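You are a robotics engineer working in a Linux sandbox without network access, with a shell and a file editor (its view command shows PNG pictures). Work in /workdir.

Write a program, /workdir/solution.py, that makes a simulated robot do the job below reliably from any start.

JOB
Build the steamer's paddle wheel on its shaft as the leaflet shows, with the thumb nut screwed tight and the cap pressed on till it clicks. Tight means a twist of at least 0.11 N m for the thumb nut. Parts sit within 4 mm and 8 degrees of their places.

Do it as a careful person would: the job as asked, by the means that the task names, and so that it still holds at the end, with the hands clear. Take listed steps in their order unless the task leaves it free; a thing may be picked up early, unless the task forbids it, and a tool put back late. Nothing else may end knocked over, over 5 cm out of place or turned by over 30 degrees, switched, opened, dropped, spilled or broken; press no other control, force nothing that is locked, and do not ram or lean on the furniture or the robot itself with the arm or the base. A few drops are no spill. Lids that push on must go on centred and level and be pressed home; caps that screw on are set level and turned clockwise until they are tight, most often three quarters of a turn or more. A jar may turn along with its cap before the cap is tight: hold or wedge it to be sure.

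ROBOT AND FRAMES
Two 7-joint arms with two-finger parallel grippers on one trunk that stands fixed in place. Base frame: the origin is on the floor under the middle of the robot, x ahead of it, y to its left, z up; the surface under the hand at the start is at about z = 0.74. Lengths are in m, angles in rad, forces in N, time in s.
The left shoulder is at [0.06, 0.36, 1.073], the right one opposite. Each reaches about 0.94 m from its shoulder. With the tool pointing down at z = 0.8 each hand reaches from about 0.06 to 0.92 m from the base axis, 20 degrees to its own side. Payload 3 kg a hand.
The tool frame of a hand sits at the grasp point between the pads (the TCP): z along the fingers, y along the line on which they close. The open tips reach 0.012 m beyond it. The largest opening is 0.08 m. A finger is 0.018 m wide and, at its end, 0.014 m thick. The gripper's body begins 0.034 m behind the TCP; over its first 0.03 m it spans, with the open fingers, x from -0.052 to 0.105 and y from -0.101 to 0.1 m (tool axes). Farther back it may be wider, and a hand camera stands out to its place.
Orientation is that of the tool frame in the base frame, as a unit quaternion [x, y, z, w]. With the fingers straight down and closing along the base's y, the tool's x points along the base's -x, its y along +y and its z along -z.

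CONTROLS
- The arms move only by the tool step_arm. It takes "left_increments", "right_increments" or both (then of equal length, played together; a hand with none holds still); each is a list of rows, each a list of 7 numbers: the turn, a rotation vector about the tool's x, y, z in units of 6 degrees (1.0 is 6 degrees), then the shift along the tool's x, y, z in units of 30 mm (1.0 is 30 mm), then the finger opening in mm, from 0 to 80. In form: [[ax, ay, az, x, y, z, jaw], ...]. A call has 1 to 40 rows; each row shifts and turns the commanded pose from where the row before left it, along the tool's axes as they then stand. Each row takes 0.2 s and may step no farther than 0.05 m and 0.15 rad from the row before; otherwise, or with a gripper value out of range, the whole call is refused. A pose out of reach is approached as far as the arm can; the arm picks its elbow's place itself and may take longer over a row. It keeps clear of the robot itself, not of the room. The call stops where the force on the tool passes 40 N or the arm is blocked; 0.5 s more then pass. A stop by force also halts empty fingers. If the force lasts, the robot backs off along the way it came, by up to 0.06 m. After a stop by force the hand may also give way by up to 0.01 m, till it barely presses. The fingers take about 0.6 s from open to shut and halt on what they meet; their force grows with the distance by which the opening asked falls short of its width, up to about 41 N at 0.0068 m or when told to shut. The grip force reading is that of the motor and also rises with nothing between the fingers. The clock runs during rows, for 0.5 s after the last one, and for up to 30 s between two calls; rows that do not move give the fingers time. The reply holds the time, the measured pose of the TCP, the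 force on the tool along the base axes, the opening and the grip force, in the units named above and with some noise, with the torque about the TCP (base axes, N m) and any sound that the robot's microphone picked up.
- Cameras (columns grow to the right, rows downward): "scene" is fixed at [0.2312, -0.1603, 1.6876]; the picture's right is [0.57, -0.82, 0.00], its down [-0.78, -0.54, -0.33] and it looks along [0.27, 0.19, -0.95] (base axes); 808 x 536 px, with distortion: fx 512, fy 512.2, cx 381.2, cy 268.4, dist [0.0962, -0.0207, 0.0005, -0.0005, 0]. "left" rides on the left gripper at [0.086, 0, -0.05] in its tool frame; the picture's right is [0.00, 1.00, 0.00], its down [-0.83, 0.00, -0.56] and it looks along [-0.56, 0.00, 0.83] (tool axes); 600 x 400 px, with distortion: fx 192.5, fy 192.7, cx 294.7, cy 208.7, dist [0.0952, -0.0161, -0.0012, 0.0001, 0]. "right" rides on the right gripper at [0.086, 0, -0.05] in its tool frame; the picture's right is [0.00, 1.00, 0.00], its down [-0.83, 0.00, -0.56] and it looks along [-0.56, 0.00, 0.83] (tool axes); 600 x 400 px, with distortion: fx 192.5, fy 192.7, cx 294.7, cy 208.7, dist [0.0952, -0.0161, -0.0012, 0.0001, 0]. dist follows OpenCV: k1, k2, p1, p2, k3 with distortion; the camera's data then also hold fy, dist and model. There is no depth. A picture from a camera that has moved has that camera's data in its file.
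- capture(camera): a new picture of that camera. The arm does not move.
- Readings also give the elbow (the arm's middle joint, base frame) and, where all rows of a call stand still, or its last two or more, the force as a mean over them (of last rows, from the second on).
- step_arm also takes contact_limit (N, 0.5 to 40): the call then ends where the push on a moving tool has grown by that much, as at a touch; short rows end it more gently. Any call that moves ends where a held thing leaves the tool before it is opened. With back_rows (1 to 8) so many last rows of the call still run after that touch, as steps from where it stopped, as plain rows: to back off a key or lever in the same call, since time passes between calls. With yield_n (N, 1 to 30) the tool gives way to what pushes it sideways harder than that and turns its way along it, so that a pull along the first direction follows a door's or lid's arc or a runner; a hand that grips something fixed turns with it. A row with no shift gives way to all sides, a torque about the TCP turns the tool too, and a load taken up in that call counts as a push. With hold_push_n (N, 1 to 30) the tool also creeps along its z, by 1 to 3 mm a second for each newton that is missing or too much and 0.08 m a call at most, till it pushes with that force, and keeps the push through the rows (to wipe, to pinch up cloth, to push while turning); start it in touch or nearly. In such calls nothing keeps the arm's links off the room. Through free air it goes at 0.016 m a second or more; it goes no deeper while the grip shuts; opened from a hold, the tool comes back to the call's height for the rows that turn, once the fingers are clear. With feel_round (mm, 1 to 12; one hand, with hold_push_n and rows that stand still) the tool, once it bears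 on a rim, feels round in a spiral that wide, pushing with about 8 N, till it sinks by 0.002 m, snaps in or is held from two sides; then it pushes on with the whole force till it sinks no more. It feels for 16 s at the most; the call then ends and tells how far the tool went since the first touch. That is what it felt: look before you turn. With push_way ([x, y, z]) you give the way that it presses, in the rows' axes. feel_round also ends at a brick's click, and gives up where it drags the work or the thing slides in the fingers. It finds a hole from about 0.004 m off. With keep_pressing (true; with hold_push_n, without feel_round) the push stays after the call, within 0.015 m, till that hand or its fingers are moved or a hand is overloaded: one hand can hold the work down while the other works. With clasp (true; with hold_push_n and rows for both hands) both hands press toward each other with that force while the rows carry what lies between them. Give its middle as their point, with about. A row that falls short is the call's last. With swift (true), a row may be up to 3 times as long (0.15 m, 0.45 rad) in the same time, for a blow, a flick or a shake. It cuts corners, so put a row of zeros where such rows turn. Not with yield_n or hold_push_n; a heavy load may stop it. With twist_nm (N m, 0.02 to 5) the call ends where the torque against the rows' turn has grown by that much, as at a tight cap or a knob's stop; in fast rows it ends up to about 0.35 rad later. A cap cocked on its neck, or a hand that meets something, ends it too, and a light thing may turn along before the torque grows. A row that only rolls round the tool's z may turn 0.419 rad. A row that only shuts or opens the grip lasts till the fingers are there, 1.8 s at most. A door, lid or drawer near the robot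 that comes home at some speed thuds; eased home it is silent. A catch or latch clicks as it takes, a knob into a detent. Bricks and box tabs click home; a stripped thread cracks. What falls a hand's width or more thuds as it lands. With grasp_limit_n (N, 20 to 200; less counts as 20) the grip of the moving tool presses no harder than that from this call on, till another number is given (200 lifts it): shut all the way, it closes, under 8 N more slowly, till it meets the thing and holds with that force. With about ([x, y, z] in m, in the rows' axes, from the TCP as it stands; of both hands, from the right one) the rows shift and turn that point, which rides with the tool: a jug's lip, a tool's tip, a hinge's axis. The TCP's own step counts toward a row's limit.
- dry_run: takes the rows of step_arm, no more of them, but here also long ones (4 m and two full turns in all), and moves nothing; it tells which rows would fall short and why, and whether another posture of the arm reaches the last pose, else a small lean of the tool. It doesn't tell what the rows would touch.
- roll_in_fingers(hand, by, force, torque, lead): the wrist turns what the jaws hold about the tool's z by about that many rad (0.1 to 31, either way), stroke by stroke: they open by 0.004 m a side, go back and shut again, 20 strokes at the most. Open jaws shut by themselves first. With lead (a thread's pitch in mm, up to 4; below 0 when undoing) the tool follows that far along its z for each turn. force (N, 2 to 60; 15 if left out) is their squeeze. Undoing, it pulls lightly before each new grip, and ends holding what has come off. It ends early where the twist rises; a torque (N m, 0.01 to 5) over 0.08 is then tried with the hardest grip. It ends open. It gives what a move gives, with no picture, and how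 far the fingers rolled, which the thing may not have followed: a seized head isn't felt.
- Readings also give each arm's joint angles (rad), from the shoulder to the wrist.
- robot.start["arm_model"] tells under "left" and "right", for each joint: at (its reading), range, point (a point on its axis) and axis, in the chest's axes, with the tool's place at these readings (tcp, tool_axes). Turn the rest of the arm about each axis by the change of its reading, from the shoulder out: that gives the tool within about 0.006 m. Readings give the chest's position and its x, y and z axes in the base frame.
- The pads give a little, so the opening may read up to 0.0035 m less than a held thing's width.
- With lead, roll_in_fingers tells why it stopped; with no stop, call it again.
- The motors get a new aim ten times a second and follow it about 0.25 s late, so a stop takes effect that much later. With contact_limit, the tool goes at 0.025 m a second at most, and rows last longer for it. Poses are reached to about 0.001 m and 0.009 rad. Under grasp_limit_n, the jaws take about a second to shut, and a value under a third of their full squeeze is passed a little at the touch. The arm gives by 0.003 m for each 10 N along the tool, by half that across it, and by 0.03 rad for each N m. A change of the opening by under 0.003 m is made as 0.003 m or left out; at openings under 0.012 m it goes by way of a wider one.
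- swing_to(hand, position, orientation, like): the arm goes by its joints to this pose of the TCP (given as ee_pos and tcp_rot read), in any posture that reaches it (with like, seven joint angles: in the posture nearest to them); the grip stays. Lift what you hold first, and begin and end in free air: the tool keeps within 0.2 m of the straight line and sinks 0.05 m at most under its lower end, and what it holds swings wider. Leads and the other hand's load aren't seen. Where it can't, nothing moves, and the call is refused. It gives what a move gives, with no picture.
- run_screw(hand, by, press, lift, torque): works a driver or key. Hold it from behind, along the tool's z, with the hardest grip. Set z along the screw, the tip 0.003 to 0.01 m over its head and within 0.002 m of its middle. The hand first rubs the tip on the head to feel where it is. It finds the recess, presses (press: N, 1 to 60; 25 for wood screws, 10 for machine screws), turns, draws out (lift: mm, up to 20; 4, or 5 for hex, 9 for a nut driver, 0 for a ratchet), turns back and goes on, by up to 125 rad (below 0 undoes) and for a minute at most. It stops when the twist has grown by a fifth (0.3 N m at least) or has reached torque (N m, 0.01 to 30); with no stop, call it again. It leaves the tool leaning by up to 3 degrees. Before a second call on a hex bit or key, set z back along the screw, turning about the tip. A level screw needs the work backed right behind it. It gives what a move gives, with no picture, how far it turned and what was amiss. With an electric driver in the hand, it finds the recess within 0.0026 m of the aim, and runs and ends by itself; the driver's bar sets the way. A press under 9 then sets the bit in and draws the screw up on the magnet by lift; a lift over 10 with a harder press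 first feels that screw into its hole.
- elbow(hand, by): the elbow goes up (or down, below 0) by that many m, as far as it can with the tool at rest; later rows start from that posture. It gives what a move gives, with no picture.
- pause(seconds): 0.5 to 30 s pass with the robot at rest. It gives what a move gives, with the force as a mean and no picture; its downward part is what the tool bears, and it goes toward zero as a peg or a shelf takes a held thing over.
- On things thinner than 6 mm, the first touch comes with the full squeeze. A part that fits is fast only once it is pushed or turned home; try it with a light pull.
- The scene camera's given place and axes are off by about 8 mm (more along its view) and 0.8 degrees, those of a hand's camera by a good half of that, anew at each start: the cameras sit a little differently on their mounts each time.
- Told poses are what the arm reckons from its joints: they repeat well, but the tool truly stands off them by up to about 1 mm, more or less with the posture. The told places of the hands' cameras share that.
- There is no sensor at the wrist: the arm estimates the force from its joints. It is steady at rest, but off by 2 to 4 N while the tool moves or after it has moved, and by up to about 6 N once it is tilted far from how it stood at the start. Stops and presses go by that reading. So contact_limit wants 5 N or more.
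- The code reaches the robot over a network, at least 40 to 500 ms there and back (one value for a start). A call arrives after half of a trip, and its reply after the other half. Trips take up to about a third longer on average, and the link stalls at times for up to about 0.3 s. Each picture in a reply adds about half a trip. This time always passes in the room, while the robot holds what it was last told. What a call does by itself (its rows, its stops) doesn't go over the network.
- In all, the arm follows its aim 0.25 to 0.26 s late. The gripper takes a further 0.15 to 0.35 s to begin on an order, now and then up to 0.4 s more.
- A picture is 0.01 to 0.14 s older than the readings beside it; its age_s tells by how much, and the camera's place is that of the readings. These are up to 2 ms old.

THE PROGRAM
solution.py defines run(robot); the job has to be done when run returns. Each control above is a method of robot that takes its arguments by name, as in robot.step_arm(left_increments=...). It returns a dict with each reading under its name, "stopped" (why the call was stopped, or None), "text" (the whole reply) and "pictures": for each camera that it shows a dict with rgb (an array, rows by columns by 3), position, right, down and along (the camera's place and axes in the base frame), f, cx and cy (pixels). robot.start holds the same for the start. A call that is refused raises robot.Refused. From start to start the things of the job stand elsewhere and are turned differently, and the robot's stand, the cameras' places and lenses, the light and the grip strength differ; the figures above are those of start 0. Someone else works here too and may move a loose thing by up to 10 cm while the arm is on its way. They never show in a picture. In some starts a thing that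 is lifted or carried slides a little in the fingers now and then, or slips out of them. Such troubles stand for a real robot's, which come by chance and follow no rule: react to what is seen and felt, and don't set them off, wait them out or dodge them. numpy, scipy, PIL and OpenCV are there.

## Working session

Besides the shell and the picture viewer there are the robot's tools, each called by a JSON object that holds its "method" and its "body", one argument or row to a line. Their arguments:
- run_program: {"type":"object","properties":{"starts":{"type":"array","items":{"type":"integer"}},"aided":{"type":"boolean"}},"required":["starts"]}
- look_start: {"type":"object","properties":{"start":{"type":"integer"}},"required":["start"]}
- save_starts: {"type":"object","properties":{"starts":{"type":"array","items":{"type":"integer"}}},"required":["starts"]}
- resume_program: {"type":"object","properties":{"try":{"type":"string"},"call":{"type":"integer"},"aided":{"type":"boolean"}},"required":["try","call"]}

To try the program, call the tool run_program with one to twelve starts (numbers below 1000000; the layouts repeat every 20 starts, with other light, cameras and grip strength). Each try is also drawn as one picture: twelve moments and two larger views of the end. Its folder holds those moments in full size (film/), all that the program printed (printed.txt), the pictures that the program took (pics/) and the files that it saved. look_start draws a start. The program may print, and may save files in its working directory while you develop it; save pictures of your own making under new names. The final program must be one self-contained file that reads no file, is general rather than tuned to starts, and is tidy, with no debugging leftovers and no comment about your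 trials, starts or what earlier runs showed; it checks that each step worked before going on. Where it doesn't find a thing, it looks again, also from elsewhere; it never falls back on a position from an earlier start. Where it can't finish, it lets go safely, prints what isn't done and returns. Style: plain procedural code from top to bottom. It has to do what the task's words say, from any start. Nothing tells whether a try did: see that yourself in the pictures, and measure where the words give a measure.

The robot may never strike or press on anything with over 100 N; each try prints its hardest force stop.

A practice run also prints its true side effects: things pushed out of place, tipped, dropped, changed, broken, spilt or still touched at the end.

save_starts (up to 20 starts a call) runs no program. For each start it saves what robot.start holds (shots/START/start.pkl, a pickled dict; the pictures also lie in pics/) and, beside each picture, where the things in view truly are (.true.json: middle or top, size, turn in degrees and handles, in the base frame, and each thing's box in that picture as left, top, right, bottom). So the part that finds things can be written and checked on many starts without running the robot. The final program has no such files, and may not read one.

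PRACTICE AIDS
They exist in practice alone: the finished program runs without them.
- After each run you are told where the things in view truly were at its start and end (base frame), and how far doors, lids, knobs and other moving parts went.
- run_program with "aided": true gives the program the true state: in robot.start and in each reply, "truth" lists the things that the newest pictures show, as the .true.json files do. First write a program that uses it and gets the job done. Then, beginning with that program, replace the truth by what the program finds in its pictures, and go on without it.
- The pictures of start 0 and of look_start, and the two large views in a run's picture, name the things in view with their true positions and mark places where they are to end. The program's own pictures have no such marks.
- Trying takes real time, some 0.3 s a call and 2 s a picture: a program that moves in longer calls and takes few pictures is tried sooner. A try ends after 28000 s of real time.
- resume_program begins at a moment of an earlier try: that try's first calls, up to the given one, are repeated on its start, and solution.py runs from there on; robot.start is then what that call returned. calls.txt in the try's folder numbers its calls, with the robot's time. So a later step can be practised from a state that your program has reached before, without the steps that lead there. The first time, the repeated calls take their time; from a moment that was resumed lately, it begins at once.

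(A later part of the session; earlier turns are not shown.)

View /workdir/start0/pics/000_scene.png

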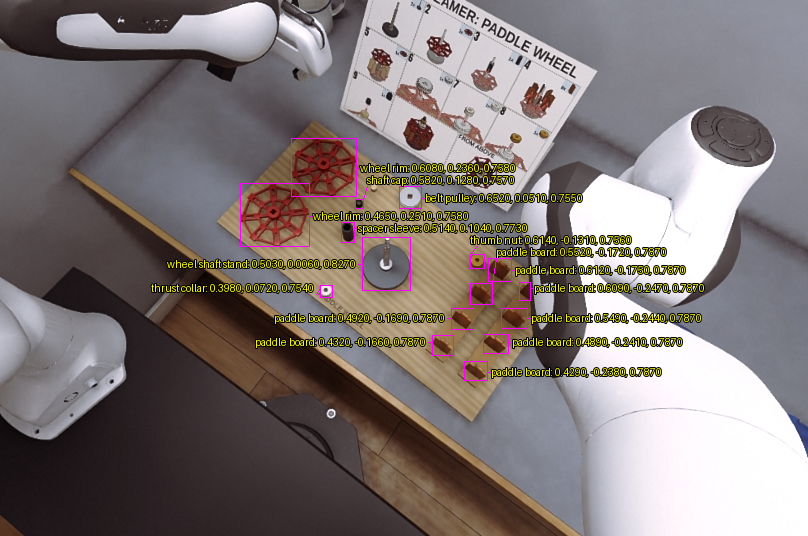

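```bash
cd /workdir/runs; grep -h -B3 -A3 "left the tool\|thud" 023_start207/log.txt 023_start214/log.txt | cut -c1-260; echo; grep -n "TRUTH" 023_start2*/log.txt | cut -c1-170 | head -50; grep -l "left the tool" */log.txt
```

```text
#32 t72 step_arm l {'contact_limit': 8} p[503.1 247.2 788.2] F[-0.4 -0.2 -0.1] Tz0.17 gap36.5 gf0 
#33 t74 step_arm l {'contact_limit': 8} p[502.9 246.6 770.7] F[ 0.9 -0.6 -0.6] Tz0.03 gap36.5 gf0 
 fit44 [31, 34] | rim [503.3 247.  750.6] y-0.1 d[-0.   0.   0.1  0.   0.   0. ] m0.82 n5370
#37 t78 step_arm l {} p[502.3 246.8 920.5] F[ 0.4  0.1 -0.5] Tz-0.15 gap0.0 gf24 stopped in row 4 (left hand): the held thing left the tool; the commanded p
#39 t80 step_arm l {'contact_limit': 12} p[461.9   2.3 955.5] F[-0.9 -0.5 -0.1] Tz0.00 gap0.0 gf24 
Setback: the rim has left the fingers.
== saved sb39 at call 39 t80
--
#84 t163 step_arm l {'contact_limit': 8} p[461.3   4.3 931.8] F[-0.3  0.2 -0.6] Tz0.07 gap25.0 gf31 
#85 t166 step_arm l {'contact_limit': 7} p[461.7   2.9 876.3] F[ 0.4 -3.7  0.8] Tz-0.06 gap25.0 gf31 
  lowered rim 105.5 of 105.0
#86 t167 step_arm l {} p[460.3   3.8 875.3] F[ 0.1 -0.5  0.4] Tz0.00 gap37.0 gf0  heard: thud
 fit91 [88] | wheel [461.5   3.1 751.1] y11.5 d[ 0.1 -0.4  0.2 -0.   0.  -0.7] m0.87 n351 | rim [461.7   2.7 776.5] y9.9 d[ 0.2 -0.8 -1.5  0.3  0.3 -2.2] m0.81 n1919
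  on wheel [ 0.1 -0.4 -0.6  0.3  0.3 -1.5] 81.1
== saved 0 at call 88 t169
--
#160 t277 step_arm r {'contact_limit': 8} p[ 610.2 -242.1  815.4] F[ 0.5 -2.4  2.3] Tz0.19 gap16.6 gf0 
 fit115 [158, 161] | kit [571.2  19.5 749.8] y-0.2 d[ 0.4  0.4  0.8 -0.   0.  -0.1] m0.83 n4371
 fit116 [158, 161] | paddle [ 610.5 -242.6  751.8] y89.8 d[ 0. -0. -0.  0. -0. -0.] m0.88 n460
#165 t282 swing_to r {} p[ 601.1 -185.6  993.9] F[0.2 0.9 1.2] Tz0.05 gap0.0 gf24 stopped (right hand): the held thing left the tool; the commanded pose is n heard: thud
#166 t293 step_arm r {'contact_limit': 12} p[ 491.5   38.7 1000.6] F[ 1.3 -2.3  0.5] Tz0.01 gap0.0 gf24 
Setback: the paddle has left the fingers.
== saved sb166 at call 166 t293
--
#430 t848 step_arm l {'contact_limit': 8} p[571.2 -15.1 782. ] F[ 0.2 -0.5  0. ] Tz-0.02 gap34.3 gf0 
#431 t849 step_arm l {'contact_limit': 8} p[571.1 -15.  763.8] F[ 0.  -1.4  1. ] Tz0.03 gap34.3 gf0 
 fit170 [429, 432] | collar [571.4 -15.2 749.8] y0.0 d[-0.1 -0.   0.1  0.   0.   0. ] m0.71 n289
#436 t857 swing_to l {} p[590.5  91.3 949.7] F[0.7 0.5 0.3] Tz-0.09 gap0.0 gf19 stopped (left hand): the held thing left the tool; the commanded pose is no heard: thud
#437 t860 step_arm l {'contact_limit': 12} p[592.  127.5 950.5] F[ 1.1 -1.3  0.3] Tz0.05 gap0.0 gf20 
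Setback: the collar has left the fingers.
== saved sb437 at call 437 t860

023_start202/log.txt:163:  TRUTH #155 paddle held at [475.  -2. 964.] off [ 0.8  0.2 -8.7] tilt 1
023_start202/log.txt:166:  TRUTH #157 paddle held at [474.   0. 839.] off [ 0.   0.7 -9. ] tilt 2
023_start202/log.txt:169:  TRUTH #159 paddle held at [474.  -1. 823.] off [ 0.1  0.9 -8.3] tilt 2
023_start202/log.txt:190:  TRUTH #183 paddle held at [ 349. -420. 1015.] off [-2.9 -0.4 -8. ] tilt 19
023_start202/log.txt:197:  TRUTH #194 paddle held at [474.  -1. 963.] off [ 0.3  0.3 -8.3] tilt 1
023_start202/log.txt:200:  TRUTH #196 paddle held at [473.  -2. 836.] off [ -0.1  -0.3 -11.8] tilt 1
023_start204/log.txt:343:  TRUTH #381 paddle at [704. -37. 811.] off [ 7.7  7.8 -0.4] tilt 0
023_start204/log.txt:344:  TRUTH #381 paddle at [ 733. -120.  811.] off [-10.5  -0.1  -0.4] tilt 0
023_start204/log.txt:345:  TRUTH #381 paddle at [ 768. -108.  811.] off [-6.6 -7.7 -0.4] tilt 0
023_start204/log.txt:346:  TRUTH #381 paddle at [739. -25. 811.] off [11.6  0.2 -0.4] tilt 0
023_start204/log.txt:347:  TRUTH #381 paddle at [688. -70. 811.] off [-0.2 10.6 -0.4] tilt 0
023_start204/log.txt:348:  TRUTH #381 paddle at [ 700. -105.  811.] off [-7.7  6.7 -0.4] tilt 0
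023_start204/log.txt:349:  TRUTH #381 paddle at [784. -75. 811.] off [  1.2 -10.5  -0.4] tilt 0
023_start204/log.txt:350:  TRUTH #381 paddle at [772. -40. 811.] off [ 8.8 -6.6 -0.4] tilt 0
023_start205/log.txt:318:  TRUTH #335 pulley held at [612. 147. 942.] off [-0.3  4.6 -0. ] tilt 1
023_start205/log.txt:321:  TRUTH #337 pulley held at [612. 147. 926.] off [-0.4  4.5 -1.2] tilt 0
023_start205/log.txt:342:  TRUTH #360 pulley held at [ 356.  420. 1041.] off [-4.8 -0.3 -0.5] tilt 2
023_start205/log.txt:354:  TRUTH #376 pulley at [423. 426. 755.] off [423. 426. 749.] tilt 180
023_start205/log.txt:412:  TRUTH #430 pulley held at [ 360.  420. 1041.] off [-0.8 -0.1 -0.8] tilt 179
023_start207/log.txt:67:  TRUTH #45 rim at [500. 247. 758.] off [-147.1    7.6    0. ] tilt 0
023_start207/log.txt:207:  TRUTH #170 paddle at [ 539. -170.  786.] off [-11.5   0.9  -0.9] tilt 21
023_start207/log.txt:208:  TRUTH #170 paddle at [ 572. -187.  759.] off [ 21.5 -16.1 -27.9] tilt 90
023_start208/log.txt:413:  TRUTH #427 pulley held at [523. 159. 942.] off [-0.6  0.5 -1.1] tilt 2
023_start208/log.txt:416:  TRUTH #429 pulley held at [523. 160. 926.] off [-0.4  0.8 -0.6] tilt 2
023_start208/log.txt:477:  TRUTH #514 paddle at [490. 112. 811.] off [  1.4 -11.8  -0.9] tilt 0
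023_start208/log.txt:478:  TRUTH #514 paddle at [490. 149. 811.] off [-9.3 -9.9 -0.9] tilt 0
023_start208/log.txt:479:  TRUTH #514 paddle at [553.  86. 811.] off [12.   5.4 -0.9] tilt 0
023_start208/log.txt:480:  TRUTH #514 paddle at [579. 112. 811.] off [ 5.6 14.2 -0.9] tilt 0
023_start208/log.txt:481:  TRUTH #514 paddle at [516. 175. 811.] off [-15.8  -1.1  -0.9] tilt 0
023_start208/log.txt:482:  TRUTH #514 paddle at [553. 175. 811.] off [-13.9   9.6  -0.9] tilt 0
023_start208/log.txt:483:  TRUTH #514 paddle at [516.  86. 811.] off [10.2 -5.3 -0.9] tilt 0
023_start208/log.txt:484:  TRUTH #514 paddle at [579. 149. 811.] off [-5.1 16.  -0.9] tilt 0
023_start208/log.txt:487:  TRUTH #516 paddle at [488. 122. 811.] off [-3.   9.8 -1.2] tilt 0
023_start208/log.txt:488:  TRUTH #516 paddle at [496. 158. 811.] off [ 5.4  9.  -1.2] tilt 0
023_start208/log.txt:489:  TRUTH #516 paddle at [544.  83. 811.] off [-9.9 -3.8 -1.2] tilt 0
023_start208/log.txt:490:  TRUTH #516 paddle at [575. 103. 811.] off [ -4.7 -10.1  -1.2] tilt 0
023_start208/log.txt:491:  TRUTH #516 paddle at [526. 178. 811.] off [ 9.6  2.8 -1.2] tilt 0
023_start208/log.txt:492:  TRUTH #516 paddle at [563. 170. 811.] off [ 9.9 -5.5 -1.2] tilt 0
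023_start208/log.txt:493:  TRUTH #516 paddle at [508.  91. 811.] off [-9.2  4.5 -1.2] tilt 0
023_start208/log.txt:494:  TRUTH #516 paddle at [583. 139. 811.] off [  3.7 -10.8  -1.2] tilt 0
023_start208/log.txt:497:  TRUTH #518 paddle at [488. 133. 811.] off [-0.6 10.8 -1.2] tilt 0
023_start208/log.txt:498:  TRUTH #518 paddle at [504. 166. 811.] off [ 7.9  7.8 -1.2] tilt 0
023_start208/log.txt:499:  TRUTH #518 paddle at [533.  82. 811.] off [-11.7  -2.   -1.2] tilt 0
023_start208/log.txt:500:  TRUTH #518 paddle at [568.  94. 811.] off [ -7.5 -10.2  -1.2] tilt 0
023_start208/log.txt:501:  TRUTH #518 paddle at [539. 178. 811.] off [12.2 -0.3 -1.2] tilt 0
023_start208/log.txt:502:  TRUTH #518 paddle at [572. 162. 811.] off [ 9.2 -8.8 -1.2] tilt 0
023_start208/log.txt:503:  TRUTH #518 paddle at [500.  98. 811.] off [-8.8  6.5 -1.2] tilt 0
023_start208/log.txt:504:  TRUTH #518 paddle at [584. 127. 811.] off [  1.1 -13.1  -1.2] tilt 0
023_start210/log.txt:62:  TRUTH #40 rim held at [707. -39. 943.] off [-0.5 -0.  -2.9] tilt 1
023_start210/log.txt:119:  TRUTH #104 paddle held at [730. -84. 964.] off [ 0.3 -0.4 -9. ] tilt 2
023_start205/log.txt
023_start207/log.txt
023_start214/log.txt
```

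```bash
cd /workdir/runs; sed -n 308,365p 023_start205/log.txt | cut -c1-250; grep -n "left the tool" 023_start205/log.txt | cut -c1-200;  sed -n 408,440p 023_start205/log.txt | cut -c1-250
```

```text
Setback: the pulley does not go on.
== saved sb319 at call 319 t640
#321 t644 step_arm l {'contact_limit': 12} p[ 360.2  419.7 1049.6] F[-1.1  2.4 -0.4] Tz-0.01 gap43.2 gf27 
#323 t648 step_arm r {'contact_limit': 12} p[554.5  -6.5 953.4] F[ 1.5  2.  -0.4] Tz-0.03 gap79.7 gf0 
#326 t653 step_arm r {'contact_limit': 12} p[545.   61.7 944.2] F[-0.5  0.4 -1.5] Tz-0.02 gap79.7 gf0 
#329 t658 step_arm r {'contact_limit': 12} p[519.1   2.6 951.9] F[0.8 1.6 1.1] Tz0.06 gap79.7 gf0 
 fit134 [324, 327, 330] | wheel [612.5 142.4 749.1] y-129.8 d[ 0.4  0.2 -0.3  0.   0.   0.1] m0.81 n5632
 fit135 [324, 327, 330] | wheel [612.4 142.3 749.2] y-129.8 d[ 0.1  0.  -0.2  0.  -0.  -0. ] m0.84 n5646
#332 t672 step_arm r {'contact_limit': 12} p[ 360.3 -420.  1050.7] F[0.8 1.1 0.8] Tz0.07 gap79.7 gf0 
#334 t676 step_arm l {'contact_limit': 12} p[612.1 143.4 951.1] F[-1.7  1.2  1.3] Tz0.09 gap42.9 gf26 
  TRUTH #335 pulley held at [612. 147. 942.] off [-0.3  4.6 -0. ] tilt 1
 fit136 [335] | wheel [612.4 142.1 749.5] y-129.9 d[ 0.2  0.1 -0.4 -0.   0.  -0.1] m0.85 n2554 | pulley in [  -0.8    0.1   14.6    0.1    0.1 -138.4] d[ 0.3  0.  -0.2  0.  -0.   0. ] m0.41 n314
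#336 t680 step_arm l {'contact_limit': 8} p[612.2 143.3 935.8] F[-0.4  1.4  0. ] Tz-0.04 gap42.9 gf27 
  TRUTH #337 pulley held at [612. 147. 926.] off [-0.4  4.5 -1.2] tilt 0
 fit137 [335, 337] | wheel [612.4 142.1 749.7] y-129.9 d[ 0.   0.1  0.2 -0.   0.   0. ] m0.86 n5227 | pulley in [  -0.8    0.    14.6    0.1    0.2 -138.4] d[ 0.2  0.1 -0.2  0.1 -0.   0. ] m0.39 n606
#338 t683 step_arm l {'contact_limit': 8} p[612.2 142.5 925.5] F[-0.8  1.  -0.2] Tz0.04 gap42.9 gf27 
#339 t684 step_arm l {'contact_limit': 7} p[612.2 142.4 921.1] F[-2.   0.7  0. ] Tz-0.03 gap42.9 gf27 stopped in row 3 (left hand): the force on the tool changed by as much as w
  lowered pulley 156.8 of 110.5
 fit138 [342] | wheel [612.2 142.3 749.7] y-129.9 d[-0.1 -0.3  0.1 -0.   0.  -0. ] m0.87 n2573 | pulley in [  -0.7    0.1   14.9    0.1    0.2 -138.4] d[ 0.4  0.1 -0.4  0.1 -0.  -0. ] m0.43 n319
#343 t691 step_arm l {'contact_limit': 8} p[612.  142.6 935.3] F[-1.9  1.6  0.9] Tz0.03 gap42.9 gf26 
 fit139 [342, 344] | wheel [612.2 142.2 749.8] y-129.9 d[ 0.1  0.1  0.  -0.   0.   0. ] m0.86 n5282 | pulley in [  -0.7   -0.1   14.6    0.3   -0.2 -138.3] d[ 0.2  0.3 -0.2 -0.3  0.1 -0.1] m0.44 n623
#345 t694 step_arm l {'contact_limit': 8} p[612.5 142.5 925.7] F[-2.1  1.3  0.5] Tz-0.16 gap42.9 gf26 
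#346 t696 step_arm l {'contact_limit': 7} p[612.3 142.9 921.1] F[-1.3  1.7  1.5] Tz-0.07 gap42.9 gf27 stopped in row 3 (left hand): the force on the tool changed by as much as w
  lowered pulley 156.7 of 110.5
 fit140 [349] | wheel [612.2 142.1 749.6] y-129.9 d[ 0.1 -0.  -0.2 -0.   0.  -0. ] m0.86 n2556 | pulley in [  -0.6    0.2   14.9    0.1    0.1 -138.4] d[ 0.5  0.1 -0.4  0.  -0.  -0. ] m0.46 n321
#350 t702 step_arm l {'contact_limit': 8} p[611.9 143.  935.4] F[-0.8  1.5 -0.5] Tz-0.09 gap42.9 gf26 
 fit141 [349, 351] | wheel [612.3 142.2 749.7] y-129.9 d[-0.1  0.   0.2 -0.   0.   0. ] m0.86 n5244 | pulley in [  -0.7    0.1   14.6    0.3   -0.  -138.3] d[ 0.4  0.1 -0.2 -0.1  0.1 -0.1] m0.46 n618
#352 t706 step_arm l {'contact_limit': 8} p[612.2 142.7 925.3] F[-0.5  1.9 -0.7] Tz-0.02 gap42.9 gf27 
#353 t707 step_arm l {'contact_limit': 7} p[612.3 142.7 921. ] F[-1.   2.3  0.4] Tz-0.03 gap42.9 gf27 stopped in row 3 (left hand): the force on the tool changed by as much as w
  lowered pulley 156.6 of 110.5
Setback: the pulley does not go on.
== saved sb355 at call 355 t710
#357 t714 step_arm l {'contact_limit': 12} p[ 360.   419.7 1050.1] F[-0.4  1.1  0.7] Tz-0.10 gap42.9 gf27 
#359 t718 step_arm r {'contact_limit': 12} p[554.7  -6.1 954. ] F[ 1.   1.8 -0.7] Tz0.21 gap79.7 gf0 
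  TRUTH #360 pulley held at [ 356.  420. 1041.] off [-4.8 -0.3 -0.5] tilt 2
#362 t722 step_arm r {'contact_limit': 12} p[469.   75.4 945.4] F[ 1.8  1.7 -0.3] Tz-0.01 gap79.7 gf0 
#365 t727 step_arm r {'contact_limit': 12} p[507.5 -28.  951.5] F[ 0.1  1.3 -1.1] Tz-0.05 gap79.7 gf0 
 fit142 [360, 363, 366] | wheel [612.8 142.6 749.7] y-129.9 d[ 0.1  0.   0.3 -0.   0.   0. ] m0.83 n5592
 fit143 [360, 363, 366] | wheel [612.8 142.5 749.7] y-129.9 d[ 0.1 -0.   0.3 -0.   0.  -0. ] m0.84 n5596
#368 t739 step_arm r {'contact_limit': 12} p[ 360.2 -420.2 1050.2] F[0.4 1.8 0. ] Tz0.00 gap79.7 gf0 
#369 t741 swing_to l {} p[ 473.3  356.6 1051.6] F[ 2.4  0.3 -2.1] Tz0.00 gap0.0 gf20 stopped (left hand): the held thing left the tool; the commanded pose is no heard: thud
#370 t753 step_arm l {'contact_limit': 12} p[610.8 145.8 954.9] F[-2.1  2.4  1.4] Tz-0.01 gap0.0 gf20 
Setback: the pulley has left the fingers.
== saved sb370 at call 370 t753
#373 t758 step_arm l {'contact_limit': 12} p[ 359.8  419.9 1050. ] F[-1.   0.8 -0.7] Tz-0.04 gap14.0 gf0 
#375 t763 step_arm r {'contact_limit': 12} p[555.2  -7.  954. ] F[1.5 2.5 0.7] Tz0.04 gap79.7 gf0 
  TRUTH #376 pulley at [423. 426. 755.] off [423. 426. 749.] tilt 180
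#378 t768 step_arm r {'contact_limit': 12} p[515.1  53.6 944.7] F[-0.9  0.7 -1.6] Tz-0.03 gap79.7 gf0 
#381 t772 step_arm r {'contact_limit': 12} p[520.6 -10.6 952.5] F[ 0.7  0.3 -0.3] Tz-0.06 gap79.7 gf0 
#384 t778 step_arm r {'contact_limit': 12} p[ 359.8 -420.  1050. ] F[-0.3  0.9  0.2] Tz0.01 gap79.7 gf0 
#386 t782 step_arm l {'contact_limit': 12} p[553.6 333.9 953.7] F[-1.2  1.4  0.6] Tz0.18 gap79.9 gf0 
#389 t787 step_arm l {'contact_limit': 12} p[514.9 273.9 944.3] F[-0.4  2.2  0.2] Tz-0.06 gap79.9 gf0 
#392 t792 step_arm l {'contact_limit': 12} p[519.7 337.9 952. ] F[-1.8  1.6 -0.6] Tz0.05 gap79.9 gf0 
 fit144 [387, 390, 393] | wheel [612.6 142.1 749.7] y-129.9 d[-0.6 -0.5 -0.   0.   0.  -0. ] m0.86 n11009
 fit145 [387, 390, 393] | wheel [612.6 142.1 749.7] y-129.9 d[ 0. -0. -0.  0.  0. -0.] m0.87 n11009
 fit146 [387, 390, 393] | pulley [422.8 426.3 749.1] y0.1 d[ 0.3 -0.1 -0.6 -0.  -0.   0.1] m0.85 n595
 fit147 [387, 390, 393] | pulley [422.8 426.2 749.2] y66.7 d[-0.1 -0.1 -0.5 -0.   0.  -0.9] m0.92 n601
 fit148 [387, 390, 393] | pulley [345.6 -93.3 749.9] y66.7 d[-0.3  0.6  0.2  0.   0.  -0.1] m0.20 n486
348:#369 t741 swing_to l {} p[ 473.3  356.6 1051.6] F[ 2.4  0.3 -2.1] Tz0.00 gap0.0 gf20 stopped (left hand): the held thing left the tool; the commanded pose is no heard: thud
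Setback: the pulley does not go on.
== saved sb425 at call 425 t880
#427 t884 step_arm l {'contact_limit': 12} p[ 359.9  420.1 1050.6] F[-1.3  2.2  0.2] Tz-0.15 gap43.2 gf25 
#429 t888 step_arm r {'contact_limit': 12} p[554.3  -5.5 953.5] F[0.7 0.7 0.1] Tz0.22 gap79.7 gf0 
  TRUTH #430 pulley held at [ 360.  420. 1041.] off [-0.8 -0.1 -0.8] tilt 179
#432 t892 step_arm r {'contact_limit': 12} p[456.  103.6 944.8] F[-0.7  2.5  0.1] Tz-0.05 gap79.7 gf0 
#435 t897 step_arm r {'contact_limit': 12} p[495.9 -30.8 952.7] F[0.7 1.7 0.2] Tz-0.04 gap79.7 gf0 
 fit174 [430, 433, 436] | wheel [612.9 142.1 749.7] y-129.8 d[ 0.3  0.6  0.3 -0.   0.   0. ] m0.83 n5163
 fit175 [430, 433, 436] | wheel [612.9 142.1 749.7] y-129.8 d[ 0.1 -0.   0.3 -0.   0.  -0. ] m0.85 n5168
#438 t909 step_arm r {'contact_limit': 12} p[ 360.9 -419.6 1049.7] F[0.  1.7 1.1] Tz0.00 gap79.7 gf0 
#440 t914 step_arm l {'contact_limit': 12} p[611.5 143.  951.7] F[-1.   1.6 -0.7] Tz-0.09 gap43.2 gf25 
 fit176 [441] | wheel [612.1 141.9 749.9] y-129.8 d[ 0.6 -0.5  0.  -0.  -0.   0. ] m0.85 n2480 | pulley in [  -0.9    0.    14.6    0.1    0.1 -102.8] d[ 0.  -0.1  0.2 -0.2  0.1  0.2] m0.79 n326
#442 t918 step_arm l {'contact_limit': 8} p[612.  143.  935.9] F[-1.3  1.2  0.3] Tz-0.04 gap43.2 gf25 
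 fit177 [441, 443] | wheel [612.3 142.  749.8] y-129.8 d[-0.1  0.1 -0.1 -0.  -0.  -0. ] m0.85 n5104 | pulley in [  -0.9   -0.    14.6    0.2   -0.1 -103. ] d[ 0.  -0.   0.2 -0.4  0.1  0.4] m0.77 n646
#444 t921 step_arm l {'contact_limit': 8} p[612.  142.9 925.4] F[-1.5  1.4 -0.9] Tz-0.12 gap43.2 gf25 
#445 t924 step_arm l {'contact_limit': 7} p[611.4 142.6 885. ] F[-1.2  2.1  1.2] Tz0.12 gap43.2 gf25 stopped in row 11 (left hand): the force on the tool changed by as much as 
  lowered pulley 120.6 of 110.5
 fit178 [448] | wheel [612.2 142.1 749.8] y-129.8 d[ 0.  -0.2  0.  -0.  -0.   0. ] m0.85 n2510 | pulley in [  -0.9   -0.    14.5    0.1    0.  -102.8] d[-0.  -0.1  0.2 -0.3  0.   0.2] m0.79 n324
#449 t932 step_arm l {'contact_limit': 8} p[611.8 142.6 935.7] F[-2.4  2.3  1.7] Tz-0.08 gap43.2 gf25 
 fit179 [448, 450] | wheel [612.3 142.1 750.1] y-129.8 d[-0.1  0.1  0.4 -0.  -0.  -0. ] m0.85 n5148 | pulley in [  -0.9   -0.    14.5    0.3   -0.2 -103. ] d[-0.  -0.1  0.2 -0.5  0.1  0.4] m0.77 n641
#451 t934 step_arm l {'contact_limit': 8} p[612.1 142.3 925.4] F[-0.8  1.1  0.2] Tz0.04 gap43.2 gf25 
#452 t938 step_arm l {'contact_limit': 7} p[612.6 142.  883.4] F[-0.3 -0.4  0.3] Tz-0.04 gap43.2 gf25 stopped in row 11 (left hand): the force on the tool changed by as much as 
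  lowered pulley 118.7 of 110.5
 fit180 [455] | wheel [612.3 142.  749.9] y-129.8 d[ 0.   0.1 -0.2 -0.  -0.   0. ] m0.85 n2493 | pulley in [  -0.9   -0.    14.5   -0.1    0.2 -102.7] d[-0.  -0.1  0.3 -0.   0.   0.2] m0.74 n322
#456 t946 step_arm l {'contact_limit': 8} p[612.  143.4 935.4] F[-1.4  1.4  0.7] Tz-0.06 gap43.2 gf25 
 fit181 [455, 457] | wheel [612.4 142.1 749.9] y-129.8 d[-0.1  0.1 -0.1 -0.   0.  -0. ] m0.85 n5102 | pulley in [  -0.9   -0.    14.6    0.2   -0.1 -102.9] d[-0.  -0.1  0.2 -0.4  0.1  0.3] m0.76 n638
#458 t948 step_arm l {'contact_limit': 8} p[612.1 143.3 925.7] F[0.  1.8 1.2] Tz-0.02 gap43.2 gf25 
#459 t952 step_arm l {'contact_limit': 7} p[611.5 143.5 885. ] F[-1.9  1.2  2.3] Tz0.12 gap43.2 gf26 stopped in row 11 (left hand): the force on the tool changed by as much as 
  lowered pulley 120.6 of 110.5
Setback: the pulley does not go on.
== saved sb461 at call 461 t955
#463 t959 step_arm l {'contact_limit': 12} p[ 360.1  420.2 1049.8] F[-0.3  0.9 -0.5] Tz-0.09 gap43.2 gf25 
#465 t964 step_arm r {'contact_limit': 12} p[554.8  -6.4 953.5] F[0.9 1.6 0.2] Tz0.18 gap79.7 gf0 
```

```bash
cd /workdir/w; sed -n '/def draw(/,$p' vis.py; cat t45.py t42.py; grep -h "fit.*pulley" ../runs/023_start21[2-7]/log.txt | cut -c1-200 | head -40
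```

```text
def draw(v,things,blocks=(),sc=3,crop=None,apart=2.0,pad=15):
    e=visible_edges(v,things,blocks,apart=apart)
    im=v['rgb'][:,:,::-1]; g=min(2.5,220/np.percentile(im,99)); im=np.clip(im*max(g,1),0,255).astype(np.uint8)
    if crop is None:
        if len(e['uv']): crop=np.r_[np.maximum(e['uv'].min(0)-pad,0),e['uv'].max(0)+pad].astype(int)
        else: crop=(0,0,600,400)
    x0,y0,x1,y1=crop
    if sc>50: sc=sc/max(x1-x0,y1-y0)
    im=cv2.resize(im[y0:y1,x0:x1],None,fx=sc,fy=sc,interpolation=cv2.INTER_CUBIC)
    for u in e['uv']:
        cv2.circle(im,tuple(np.round(((u-[x0,y0]+0.5)*sc-0.5)*16).astype(int)),12,(0,255,0),-1,cv2.LINE_AA,4)
    cv2.putText(im,v.get('file','')[-14:-4],(3,14),0,0.5,(255,255,0),1)
    return im
def tile(ims,cols,out='/workdir/w/a.png'):
    H=max(i.shape[0] for i in ims);W=max(i.shape[1] for i in ims)
    ims=[cv2.copyMakeBorder(i,0,H-i.shape[0],0,W-i.shape[1],0) for i in ims]
    while len(ims)%cols: ims.append(ims[0]*0)
    cv2.imwrite(out,np.vstack([np.hstack(ims[i:i+cols]) for i in range(0,len(ims),cols)]))
def show(t): 
    u=untwist(t['pose']); return f"{t['kind']} {np.round(u[:3]*1000,2)} yaw {yaw_of(t['pose'])/DEG:.2f} tilt {tilt_of(t['pose'])/DEG:.2f} match {t['match']:.2f} n {t['seen']:.0f} doubt {np.round(t['doubt']/np.repeat([MM,DEG],3),2)}"
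def sm(T): return np.round(untwist(T)/np.repeat([MM,DEG],3),2)
np.set_printoptions(suppress=True,linewidth=200)
def fitdims(V,T,kind,maker,keys,D,blocks=(),reach=2.0,its=3,refit=None,apart=2.0):
    for it in range(its):
        m0=SHAPES[kind]=maker(D); tree0=cKDTree(np.c_[m0['point'],m0['n1']*1e-2,m0['n2']*1e-2])
        if refit: refit()
        disp=[]
        for k in keys:
            m1=maker(dict(D,**{k:D[k]+0.02}))
            j=cKDTree(np.c_[m1['point'],m1['n1']*1e-2,m1['n2']*1e-2]).query(tree0.data)[1]
            d=(m1['point'][j]-m0['point']); d-=m0['along']*(d*m0['along']).sum(1,keepdims=True)
            d[np.linalg.norm(d,axis=1)>1e-4]=0
            disp.append(d/0.02)
        tp=cKDTree(m0['point']); A=[];b=[];W=[]
        for vi,v in enumerate(V):
            TT=T[vi] if isinstance(T[0],list) else T
            e=visible_edges(v,TT,blocks,apart=apart)
            if not len(e['uv']): continue
            tg,c,side=find_edges(v,e,reach)
            for n,t in enumerate(TT):
                s=e['owner']==n
                if t['kind']!=kind or not s.any(): continue
                j=tp.query(e['point'][s])[1]; M=inv(camera_of(v))@placed(t,v)
                miss=((tg-e['uv'])*e['normal']).sum(1)[s]-v['bias']*side[s]
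                A.append(np.stack([((project(v,apply(M,e['point'][s]+d[j]*0.01))-e['uv'][s])*e['normal'][s]).sum(1)/0.01 for d in disp],1))
                b.append(miss); W.append(e['length'][s]*np.clip((c[s]-2)/8,0,1))
        A=np.vstack(A);b=np.concatenate(b);W=np.concatenate(W); x=np.zeros(len(keys))
        for _ in range(8):
            w=W/(1+((b-A@x)/0.5)**2); H=A.T@(A*w[:,None])+np.eye(len(keys))*4
            x=np.linalg.solve(H,A.T@(w*b))
        for k,d in zip(keys,x): D[k]=round(float(D[k]+d),2)
        print({k:D[k] for k in keys},'mad',np.median(np.abs(b[W>0.5])).round(3))
    SHAPES[kind]=maker(D)
from off import *
r='023_start207'; V=views_of(r); arm,mount,world,*_=pickle.load(open(rundir(r)+'/state_sb166.pkl','rb')); MOUNT.update(mount); WORLD.update(world)
ns=[n for n in V if 166<n<195]; print(ns); ims=[]
for n in ns[:4]:
    v=V[n]; u=pixels(v,np.array([.572,-.187,.759])).astype(int); x0,y0=np.clip(u-[75,60],0,[450,280]); ims.append(draw(v,[item('peg',frame((0,0,0)))],sc=3,crop=(x0,y0,x0+150,y0+120)))
vs=[V[n] for n in ns[:6]]
for name,p,z in (('lying',(.572,-.187),.762),('lying',(.565,-.187),.762),('rack',(.64,-.243),.757),('rack',(.52,-.243),.757)):
    print(name,np.round(tones(vs,np.array([[p]]),z)[:,0,0],2).tolist())
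for rr,k in (('023_start205',127),('023_start214',127)):
    vs,things,blocks,f=redo(rr,k); ims+=[draw(v,things,blocks,sc=450,pad=10,apart=0) for v in vs]
tile(ims,4)
from off import *
# t42.py cols zoom x0 y0 x1 y1 run:n ...
cols,Z=int(sys.argv[1]),float(sys.argv[2]); x0,y0,x1,y1=map(int,sys.argv[3:7]); C={}; ims=[]
for a in sys.argv[7:]:
    r,n=a.split(':'); r=r if '_' in r else sorted(glob.glob(f'/workdir/runs/*_start{r}'))[-1].split('/')[-1]
    V=C[r]=C.get(r) or views_of(r); n=min(V,key=lambda k:abs(k-int(n)))
    im=V[n]['rgb'][:,:,::-1]; g=min(2.5,220/np.percentile(im,99)); im=np.clip(im*max(g,1),0,255).astype(np.uint8)
    im=cv2.resize(im[y0:y1,x0:x1],None,fx=Z,fy=Z,interpolation=cv2.INTER_CUBIC); cv2.putText(im,f'{r[9:]}:{n}',(4,18),0,.6,(255,255,0),2); ims.append(im)
tile(ims,cols)
 fit23 [22, 25, 28] | pulley [391.3 -24.3 749.7] y0.6 d[ 0.5  0.4  0.7  0.  -0.   0.6] m0.85 n1066
 fit24 [22, 25, 28] | pulley [391.3 -24.3 749.6] y14.5 d[-0.   0.   0.6  0.  -0.  -1. ] m0.88 n1066
 fit25 [22, 25, 28] | pulley [346.6  72.9 748.8] y14.5 d[ 0.7  0.7 -0.2  0.   0.   0. ] m0.12 n1182
 fit26 [22, 25, 28] | pulley [346.9  73.6 748.9] y74.4 d[ 0.7 -0.1 -0.1  0.   0.  -0.2] m0.11 n1181
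 fit27 [22, 25, 28] | pulley [344.9   9.1 748.6] y14.6 d[-0.6 -0.1 -0.4  0.  -0.   0.1] m0.16 n1182
 fit28 [22, 25, 28] | pulley [344.8   8.8 748.9] y89.6 d[-0.3  0.1 -0.1 -0.  -0.  -0. ] m0.16 n1189
 fit128 [300] | pulley [391.  -23.3 749. ] y17.7 d[ 0.   0.1 -0.7 -0.  -0.   0.2] m0.76 n308
 fit129 [300, 303] | pulley [390.9 -22.2 748.7] y18.2 d[ 0.2  1.  -1.  -0.   0.   0.5] m0.72 n749
 fit130 [309] | wheel [638.3  71.  749.3] y-177.8 d[-0.1  0.6 -0.3  0.  -0.  -0.1] m0.80 n2717 | pulley in [-0.9 -0.  14.7  0.1  0.1 71.2] d[ 0.1 -0.  -0.3 -0.2 -0.   0. ] m0.74 n369
 fit131 [309, 311] | wheel [638.1  71.  749.3] y-177.7 d[ 0.2  0.  -0.   0.  -0.   0. ] m0.80 n5585 | pulley in [-1.  -0.  14.9  0.2  0.2 71.2] d[ 0.1  0.1 -0.4 -0.4 -0.   0.1] m0.80 n737
 fit132 [316] | wheel [637.9  70.7 748.9] y-177.7 d[ 0.2  0.3 -0.4  0.   0.  -0. ] m0.81 n2880 | pulley [638.   71.3 858.3] y2.3 d[-0.1  0.3 -0.  -0.4  0.4 -0. ] m0.80 n231
 fit23 [22, 25, 28] | pulley [509.9 -36.1 749.6] y-0.1 d[-0.2 -0.3  0.6 -0.  -0.  -0.1] m0.88 n1150
 fit24 [22, 25, 28] | pulley [509.9 -36.1 749.6] y14.7 d[ 0.  -0.   0.6 -0.  -0.  -0.3] m0.89 n1153
 fit25 [22, 25, 28] | pulley [798.5 -69.5 749.1] y14.7 d[ 0.1 -0.8  0.1 -0.  -0.   0.1] m0.25 n1056
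 fit26 [22, 25, 28] | pulley [798.3 -70.2 749. ] y82.2 d[-0.7  0.1 -0.  -0.  -0.  -0. ] m0.25 n1059
 fit27 [22, 25, 28] | pulley [745.3  71.9 749.4] y14.6 d[-0.   0.2  0.4 -0.  -0.  -0.1] m0.33 n859
 fit28 [22, 25, 28] | pulley [745.3  71.7 748.9] y82.2 d[-0.1 -0.  -0.1 -0.  -0.   0.1] m0.34 n853
 fit142 [363] | pulley [510.7 -35.1 749.1] y15.6 d[ 0.1 -0.3 -0.1 -0.   0.  -0.5] m0.82 n311
 fit143 [363, 366] | pulley [511.3 -34.7 748.7] y15.6 d[ 0.7  0.2 -0.5 -0.   0.  -0. ] m0.81 n751
 fit144 [372] | wheel [635.7   8.5 749.4] y-132.3 d[ 0.3  0.4  0.2  0.  -0.  -0.5] m0.84 n2671 | pulley in [-1.  -0.  14.9  0.1  0.3 14.2] d[ 0.   0.  -0.4 -0.1  0.3 -0.1] m0.92 n363
 fit145 [372, 374] | wheel [635.7   8.6 749.3] y-132.3 d[-0.1  0.  -0.1  0.  -0.  -0. ] m0.83 n5535 | pulley in [-1.1 -0.  15.   0.2  0.4 14.2] d[ 0.1  0.  -0.5 -0.1  0.3 -0.2] m0.92 n720
 fit146 [379] | wheel [635.4   8.6 749. ] y-132.2 d[ 0.2 -0.3 -0.4  0.  -0.   0.1] m0.83 n2972 | pulley [635.7   9.3 858. ] y47.4 d[ 0.5  0.5 -1.3  0.1  0.7 -0.3] m0.79 n229
 fit23 [22, 25, 28] | pulley [455.8  87.  750. ] y-0.2 d[-0.5 -0.6  1.  -0.   0.  -0.2] m0.78 n1125
 fit24 [22, 25, 28] | pulley [455.8  87.  750. ] y75.0 d[-0.   0.   1.  -0.   0.   0.2] m0.78 n1125
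 fit25 [22, 25, 28] | pulley [ 395.4 -166.7  748.8] y74.8 d[ 0.   0.3 -0.2  0.   0.  -0.2] m0.12 n596
 fit26 [22, 25, 28] | pulley [ 395.3 -166.3  748.9] y97.2 d[ 0.4  0.1 -0.1  0.   0.  -0.1] m0.11 n598
 fit27 [22, 25, 28] | pulley [ 397.4 -124.1  748.9] y75.1 d[ 0.4  0.4 -0.1  0.   0.   0.1] m0.13 n913
 fit28 [22, 25, 28] | pulley [ 397.4 -123.7  749. ] y112.7 d[ 0.3 -0.1 -0.   0.  -0.   0.1] m0.12 n922
 fit126 [289] | pulley [456.1  86.8 749.5] y71.6 d[ 0.  -0.4 -0.4  0.   0.  -0.4] m0.83 n294
 fit127 [289, 292] | pulley [456.7  87.1 749.4] y71.4 d[ 0.4 -0.5 -0.5  0.   0.  -0.2] m0.77 n708
 fit128 [298] | wheel [579.8 117.4 749.9] y127.5 d[ 0.6 -0.9  0.1  0.  -0.  -0.2] m0.83 n2607 | pulley in [ -1.   -0.   15.4  -0.4   0.3 -56.4] d[-0.  -0.  -0.4  0.6  0.1  0. ] m0.76 n337
 fit129 [298, 300] | wheel [579.8 117.3 749.8] y127.5 d[-0.1  0.1 -0.1  0.  -0.   0. ] m0.84 n5363 | pulley in [ -1.   -0.   15.5  -0.6   0.5 -56.4] d[ 0.  -0.  -0.4  0.8  0.2  0. ] m0.74 n672
 fit130 [305] | wheel [579.8 117.4 749.8] y127.5 d[ 1.1 -0.2  0.   0.  -0.  -1.5] m0.83 n2609 | pulley in [ -1.   -0.   15.3  -0.1   0.1 -56.4] d[-0.  -0.  -0.3  0.3  0.1 -0. ] m0.76 n336
 fit131 [305, 307] | wheel [579.6 117.4 749.7] y127.5 d[ 0.1  0.2 -0.1  0.  -0.  -0. ] m0.83 n5327 | pulley in [ -1.1  -0.   15.4  -0.5   0.4 -56.4] d[ 0.1 -0.1 -0.3  0.7  0.2  0.1] m0.78 n674
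 fit132 [312] | wheel [579.6 117.6 749.7] y127.5 d[ 0.2 -0.1 -0.1  0.  -0.  -0. ] m0.83 n2648 | pulley in [ -1.   -0.   15.3  -0.1   0.1 -56.3] d[ 0.  -0.  -0.3  0.3  0.1 -0. ] m0.77 n339
 fit133 [312, 314] | wheel [579.7 117.5 749.6] y127.4 d[-0.1  0.  -0.   0.  -0.  -0. ] m0.84 n5374 | pulley in [ -1.1   0.   15.4  -0.5   0.4 -56.4] d[ 0.1 -0.1 -0.3  0.7  0.2  0. ] m0.82 n667
 fit136 [334] | wheel [579.6 117.7 749.9] y127.3 d[ 0.8  0.   0.2  0.  -0.  -1.5] m0.83 n2606 | pulley in [ -1.1   0.1  15.3  -0.2   0.2 -56.3] d[ 0.1 -0.  -0.2  0.4  0.1 -0. ] m0.78 n340
 fit137 [334, 336] | wheel [579.6 117.6 750.2] y127.3 d[-0.1  0.1  0.3  0.  -0.   0. ] m0.83 n5311 | pulley in [ -1.1   0.   15.3  -0.5   0.5 -56.4] d[ 0.1 -0.1 -0.3  0.7  0.2 -0. ] m0.77 n665
 fit138 [341] | wheel [579.4 117.5 750.5] y127.3 d[ 0.1 -0.9  0.3  0.  -0.  -0. ] m0.82 n2624 | pulley in [ -1.    0.1  15.3  -0.2   0.2 -56.3] d[ 0.1  0.  -0.2  0.4  0.1 -0. ] m0.70 n340
 fit139 [341, 343] | wheel [579.5 117.5 750.1] y127.3 d[-0.1 -0.1 -0.4  0.  -0.  -0. ] m0.83 n5370 | pulley in [ -1.1   0.1  15.3  -0.4   0.5 -56.3] d[ 0.1 -0.1 -0.3  0.7  0.2 -0. ] m0.73 n673
```

```bash
cd /workdir/w; python3 t42.py 2 4 200 110 400 270 212:303 213:366 214:292 212:311
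```

```text
(no output)
```

View /workdir/w/a.png

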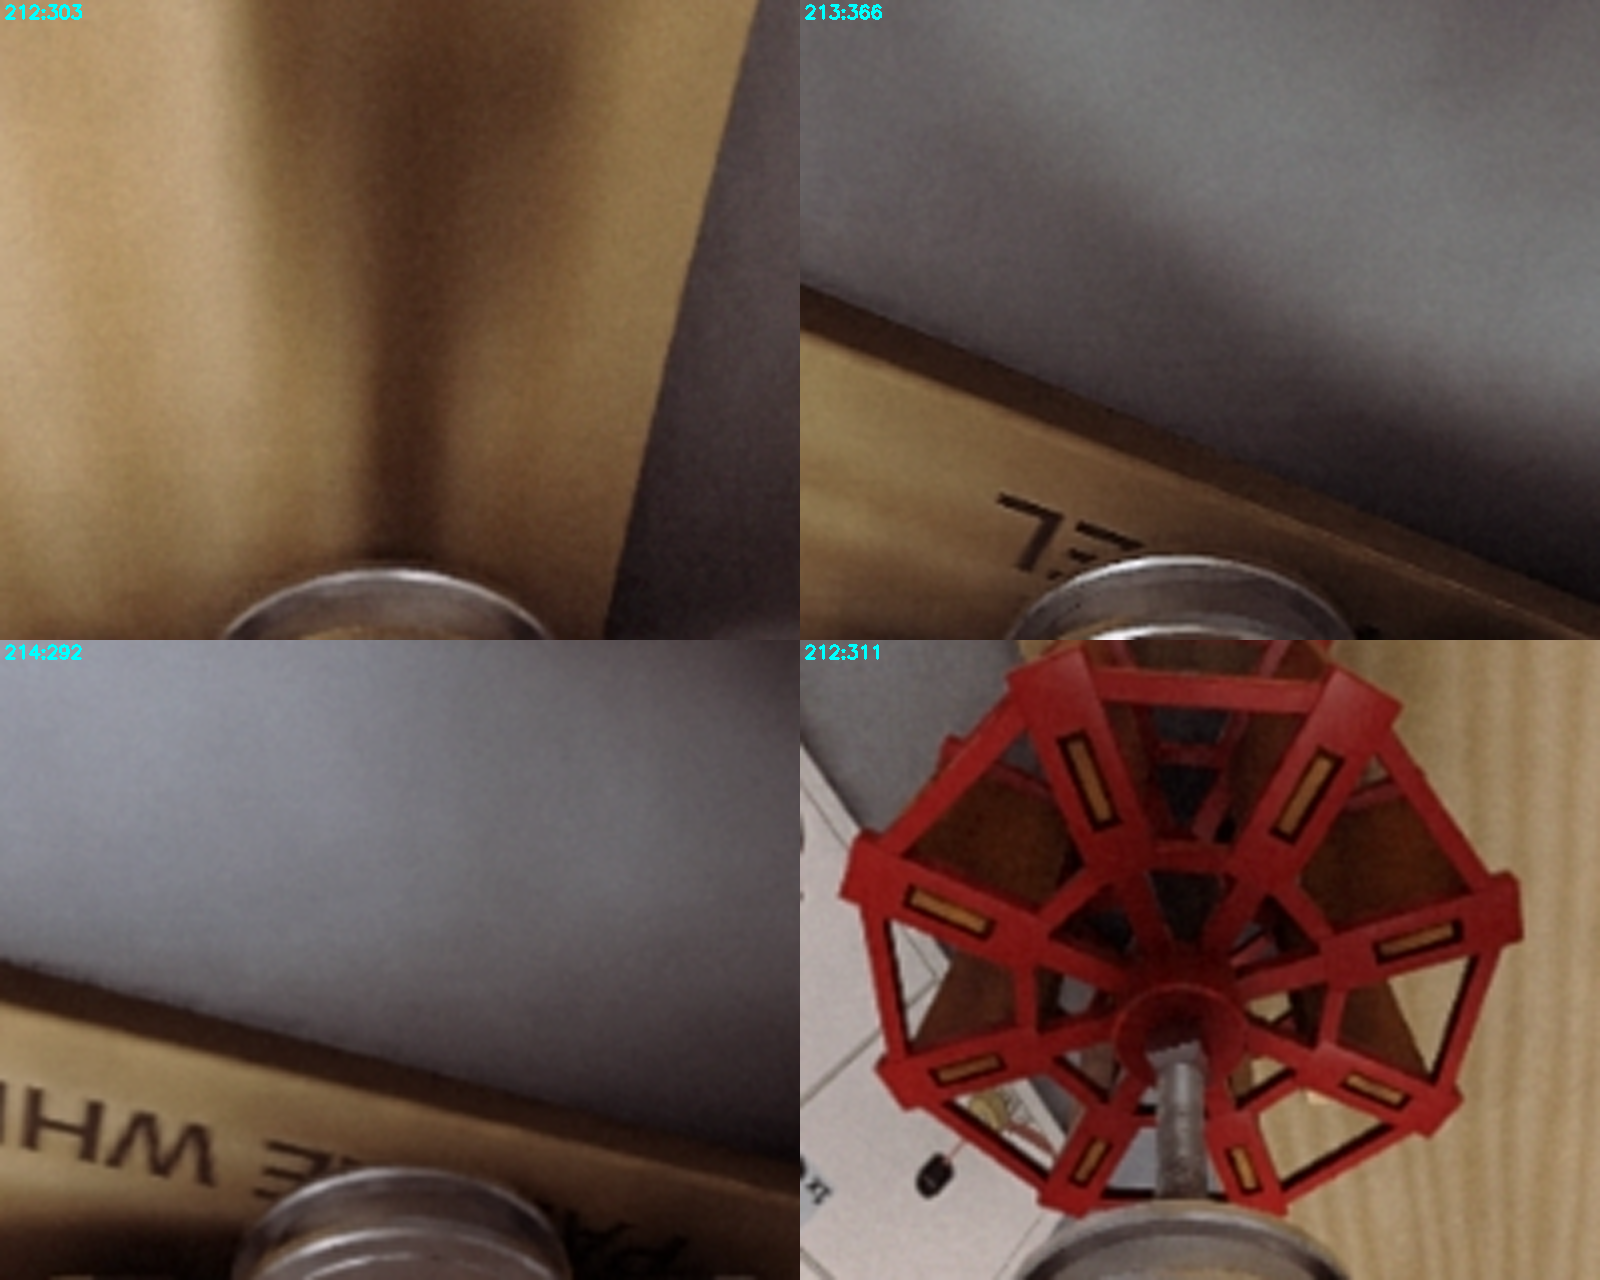

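```bash
cd /workdir/w; python3 t42.py 3 4 235 235 355 345 212:303 213:366 214:292 212:311 213:374 214:300
```

```text
(no output)
```

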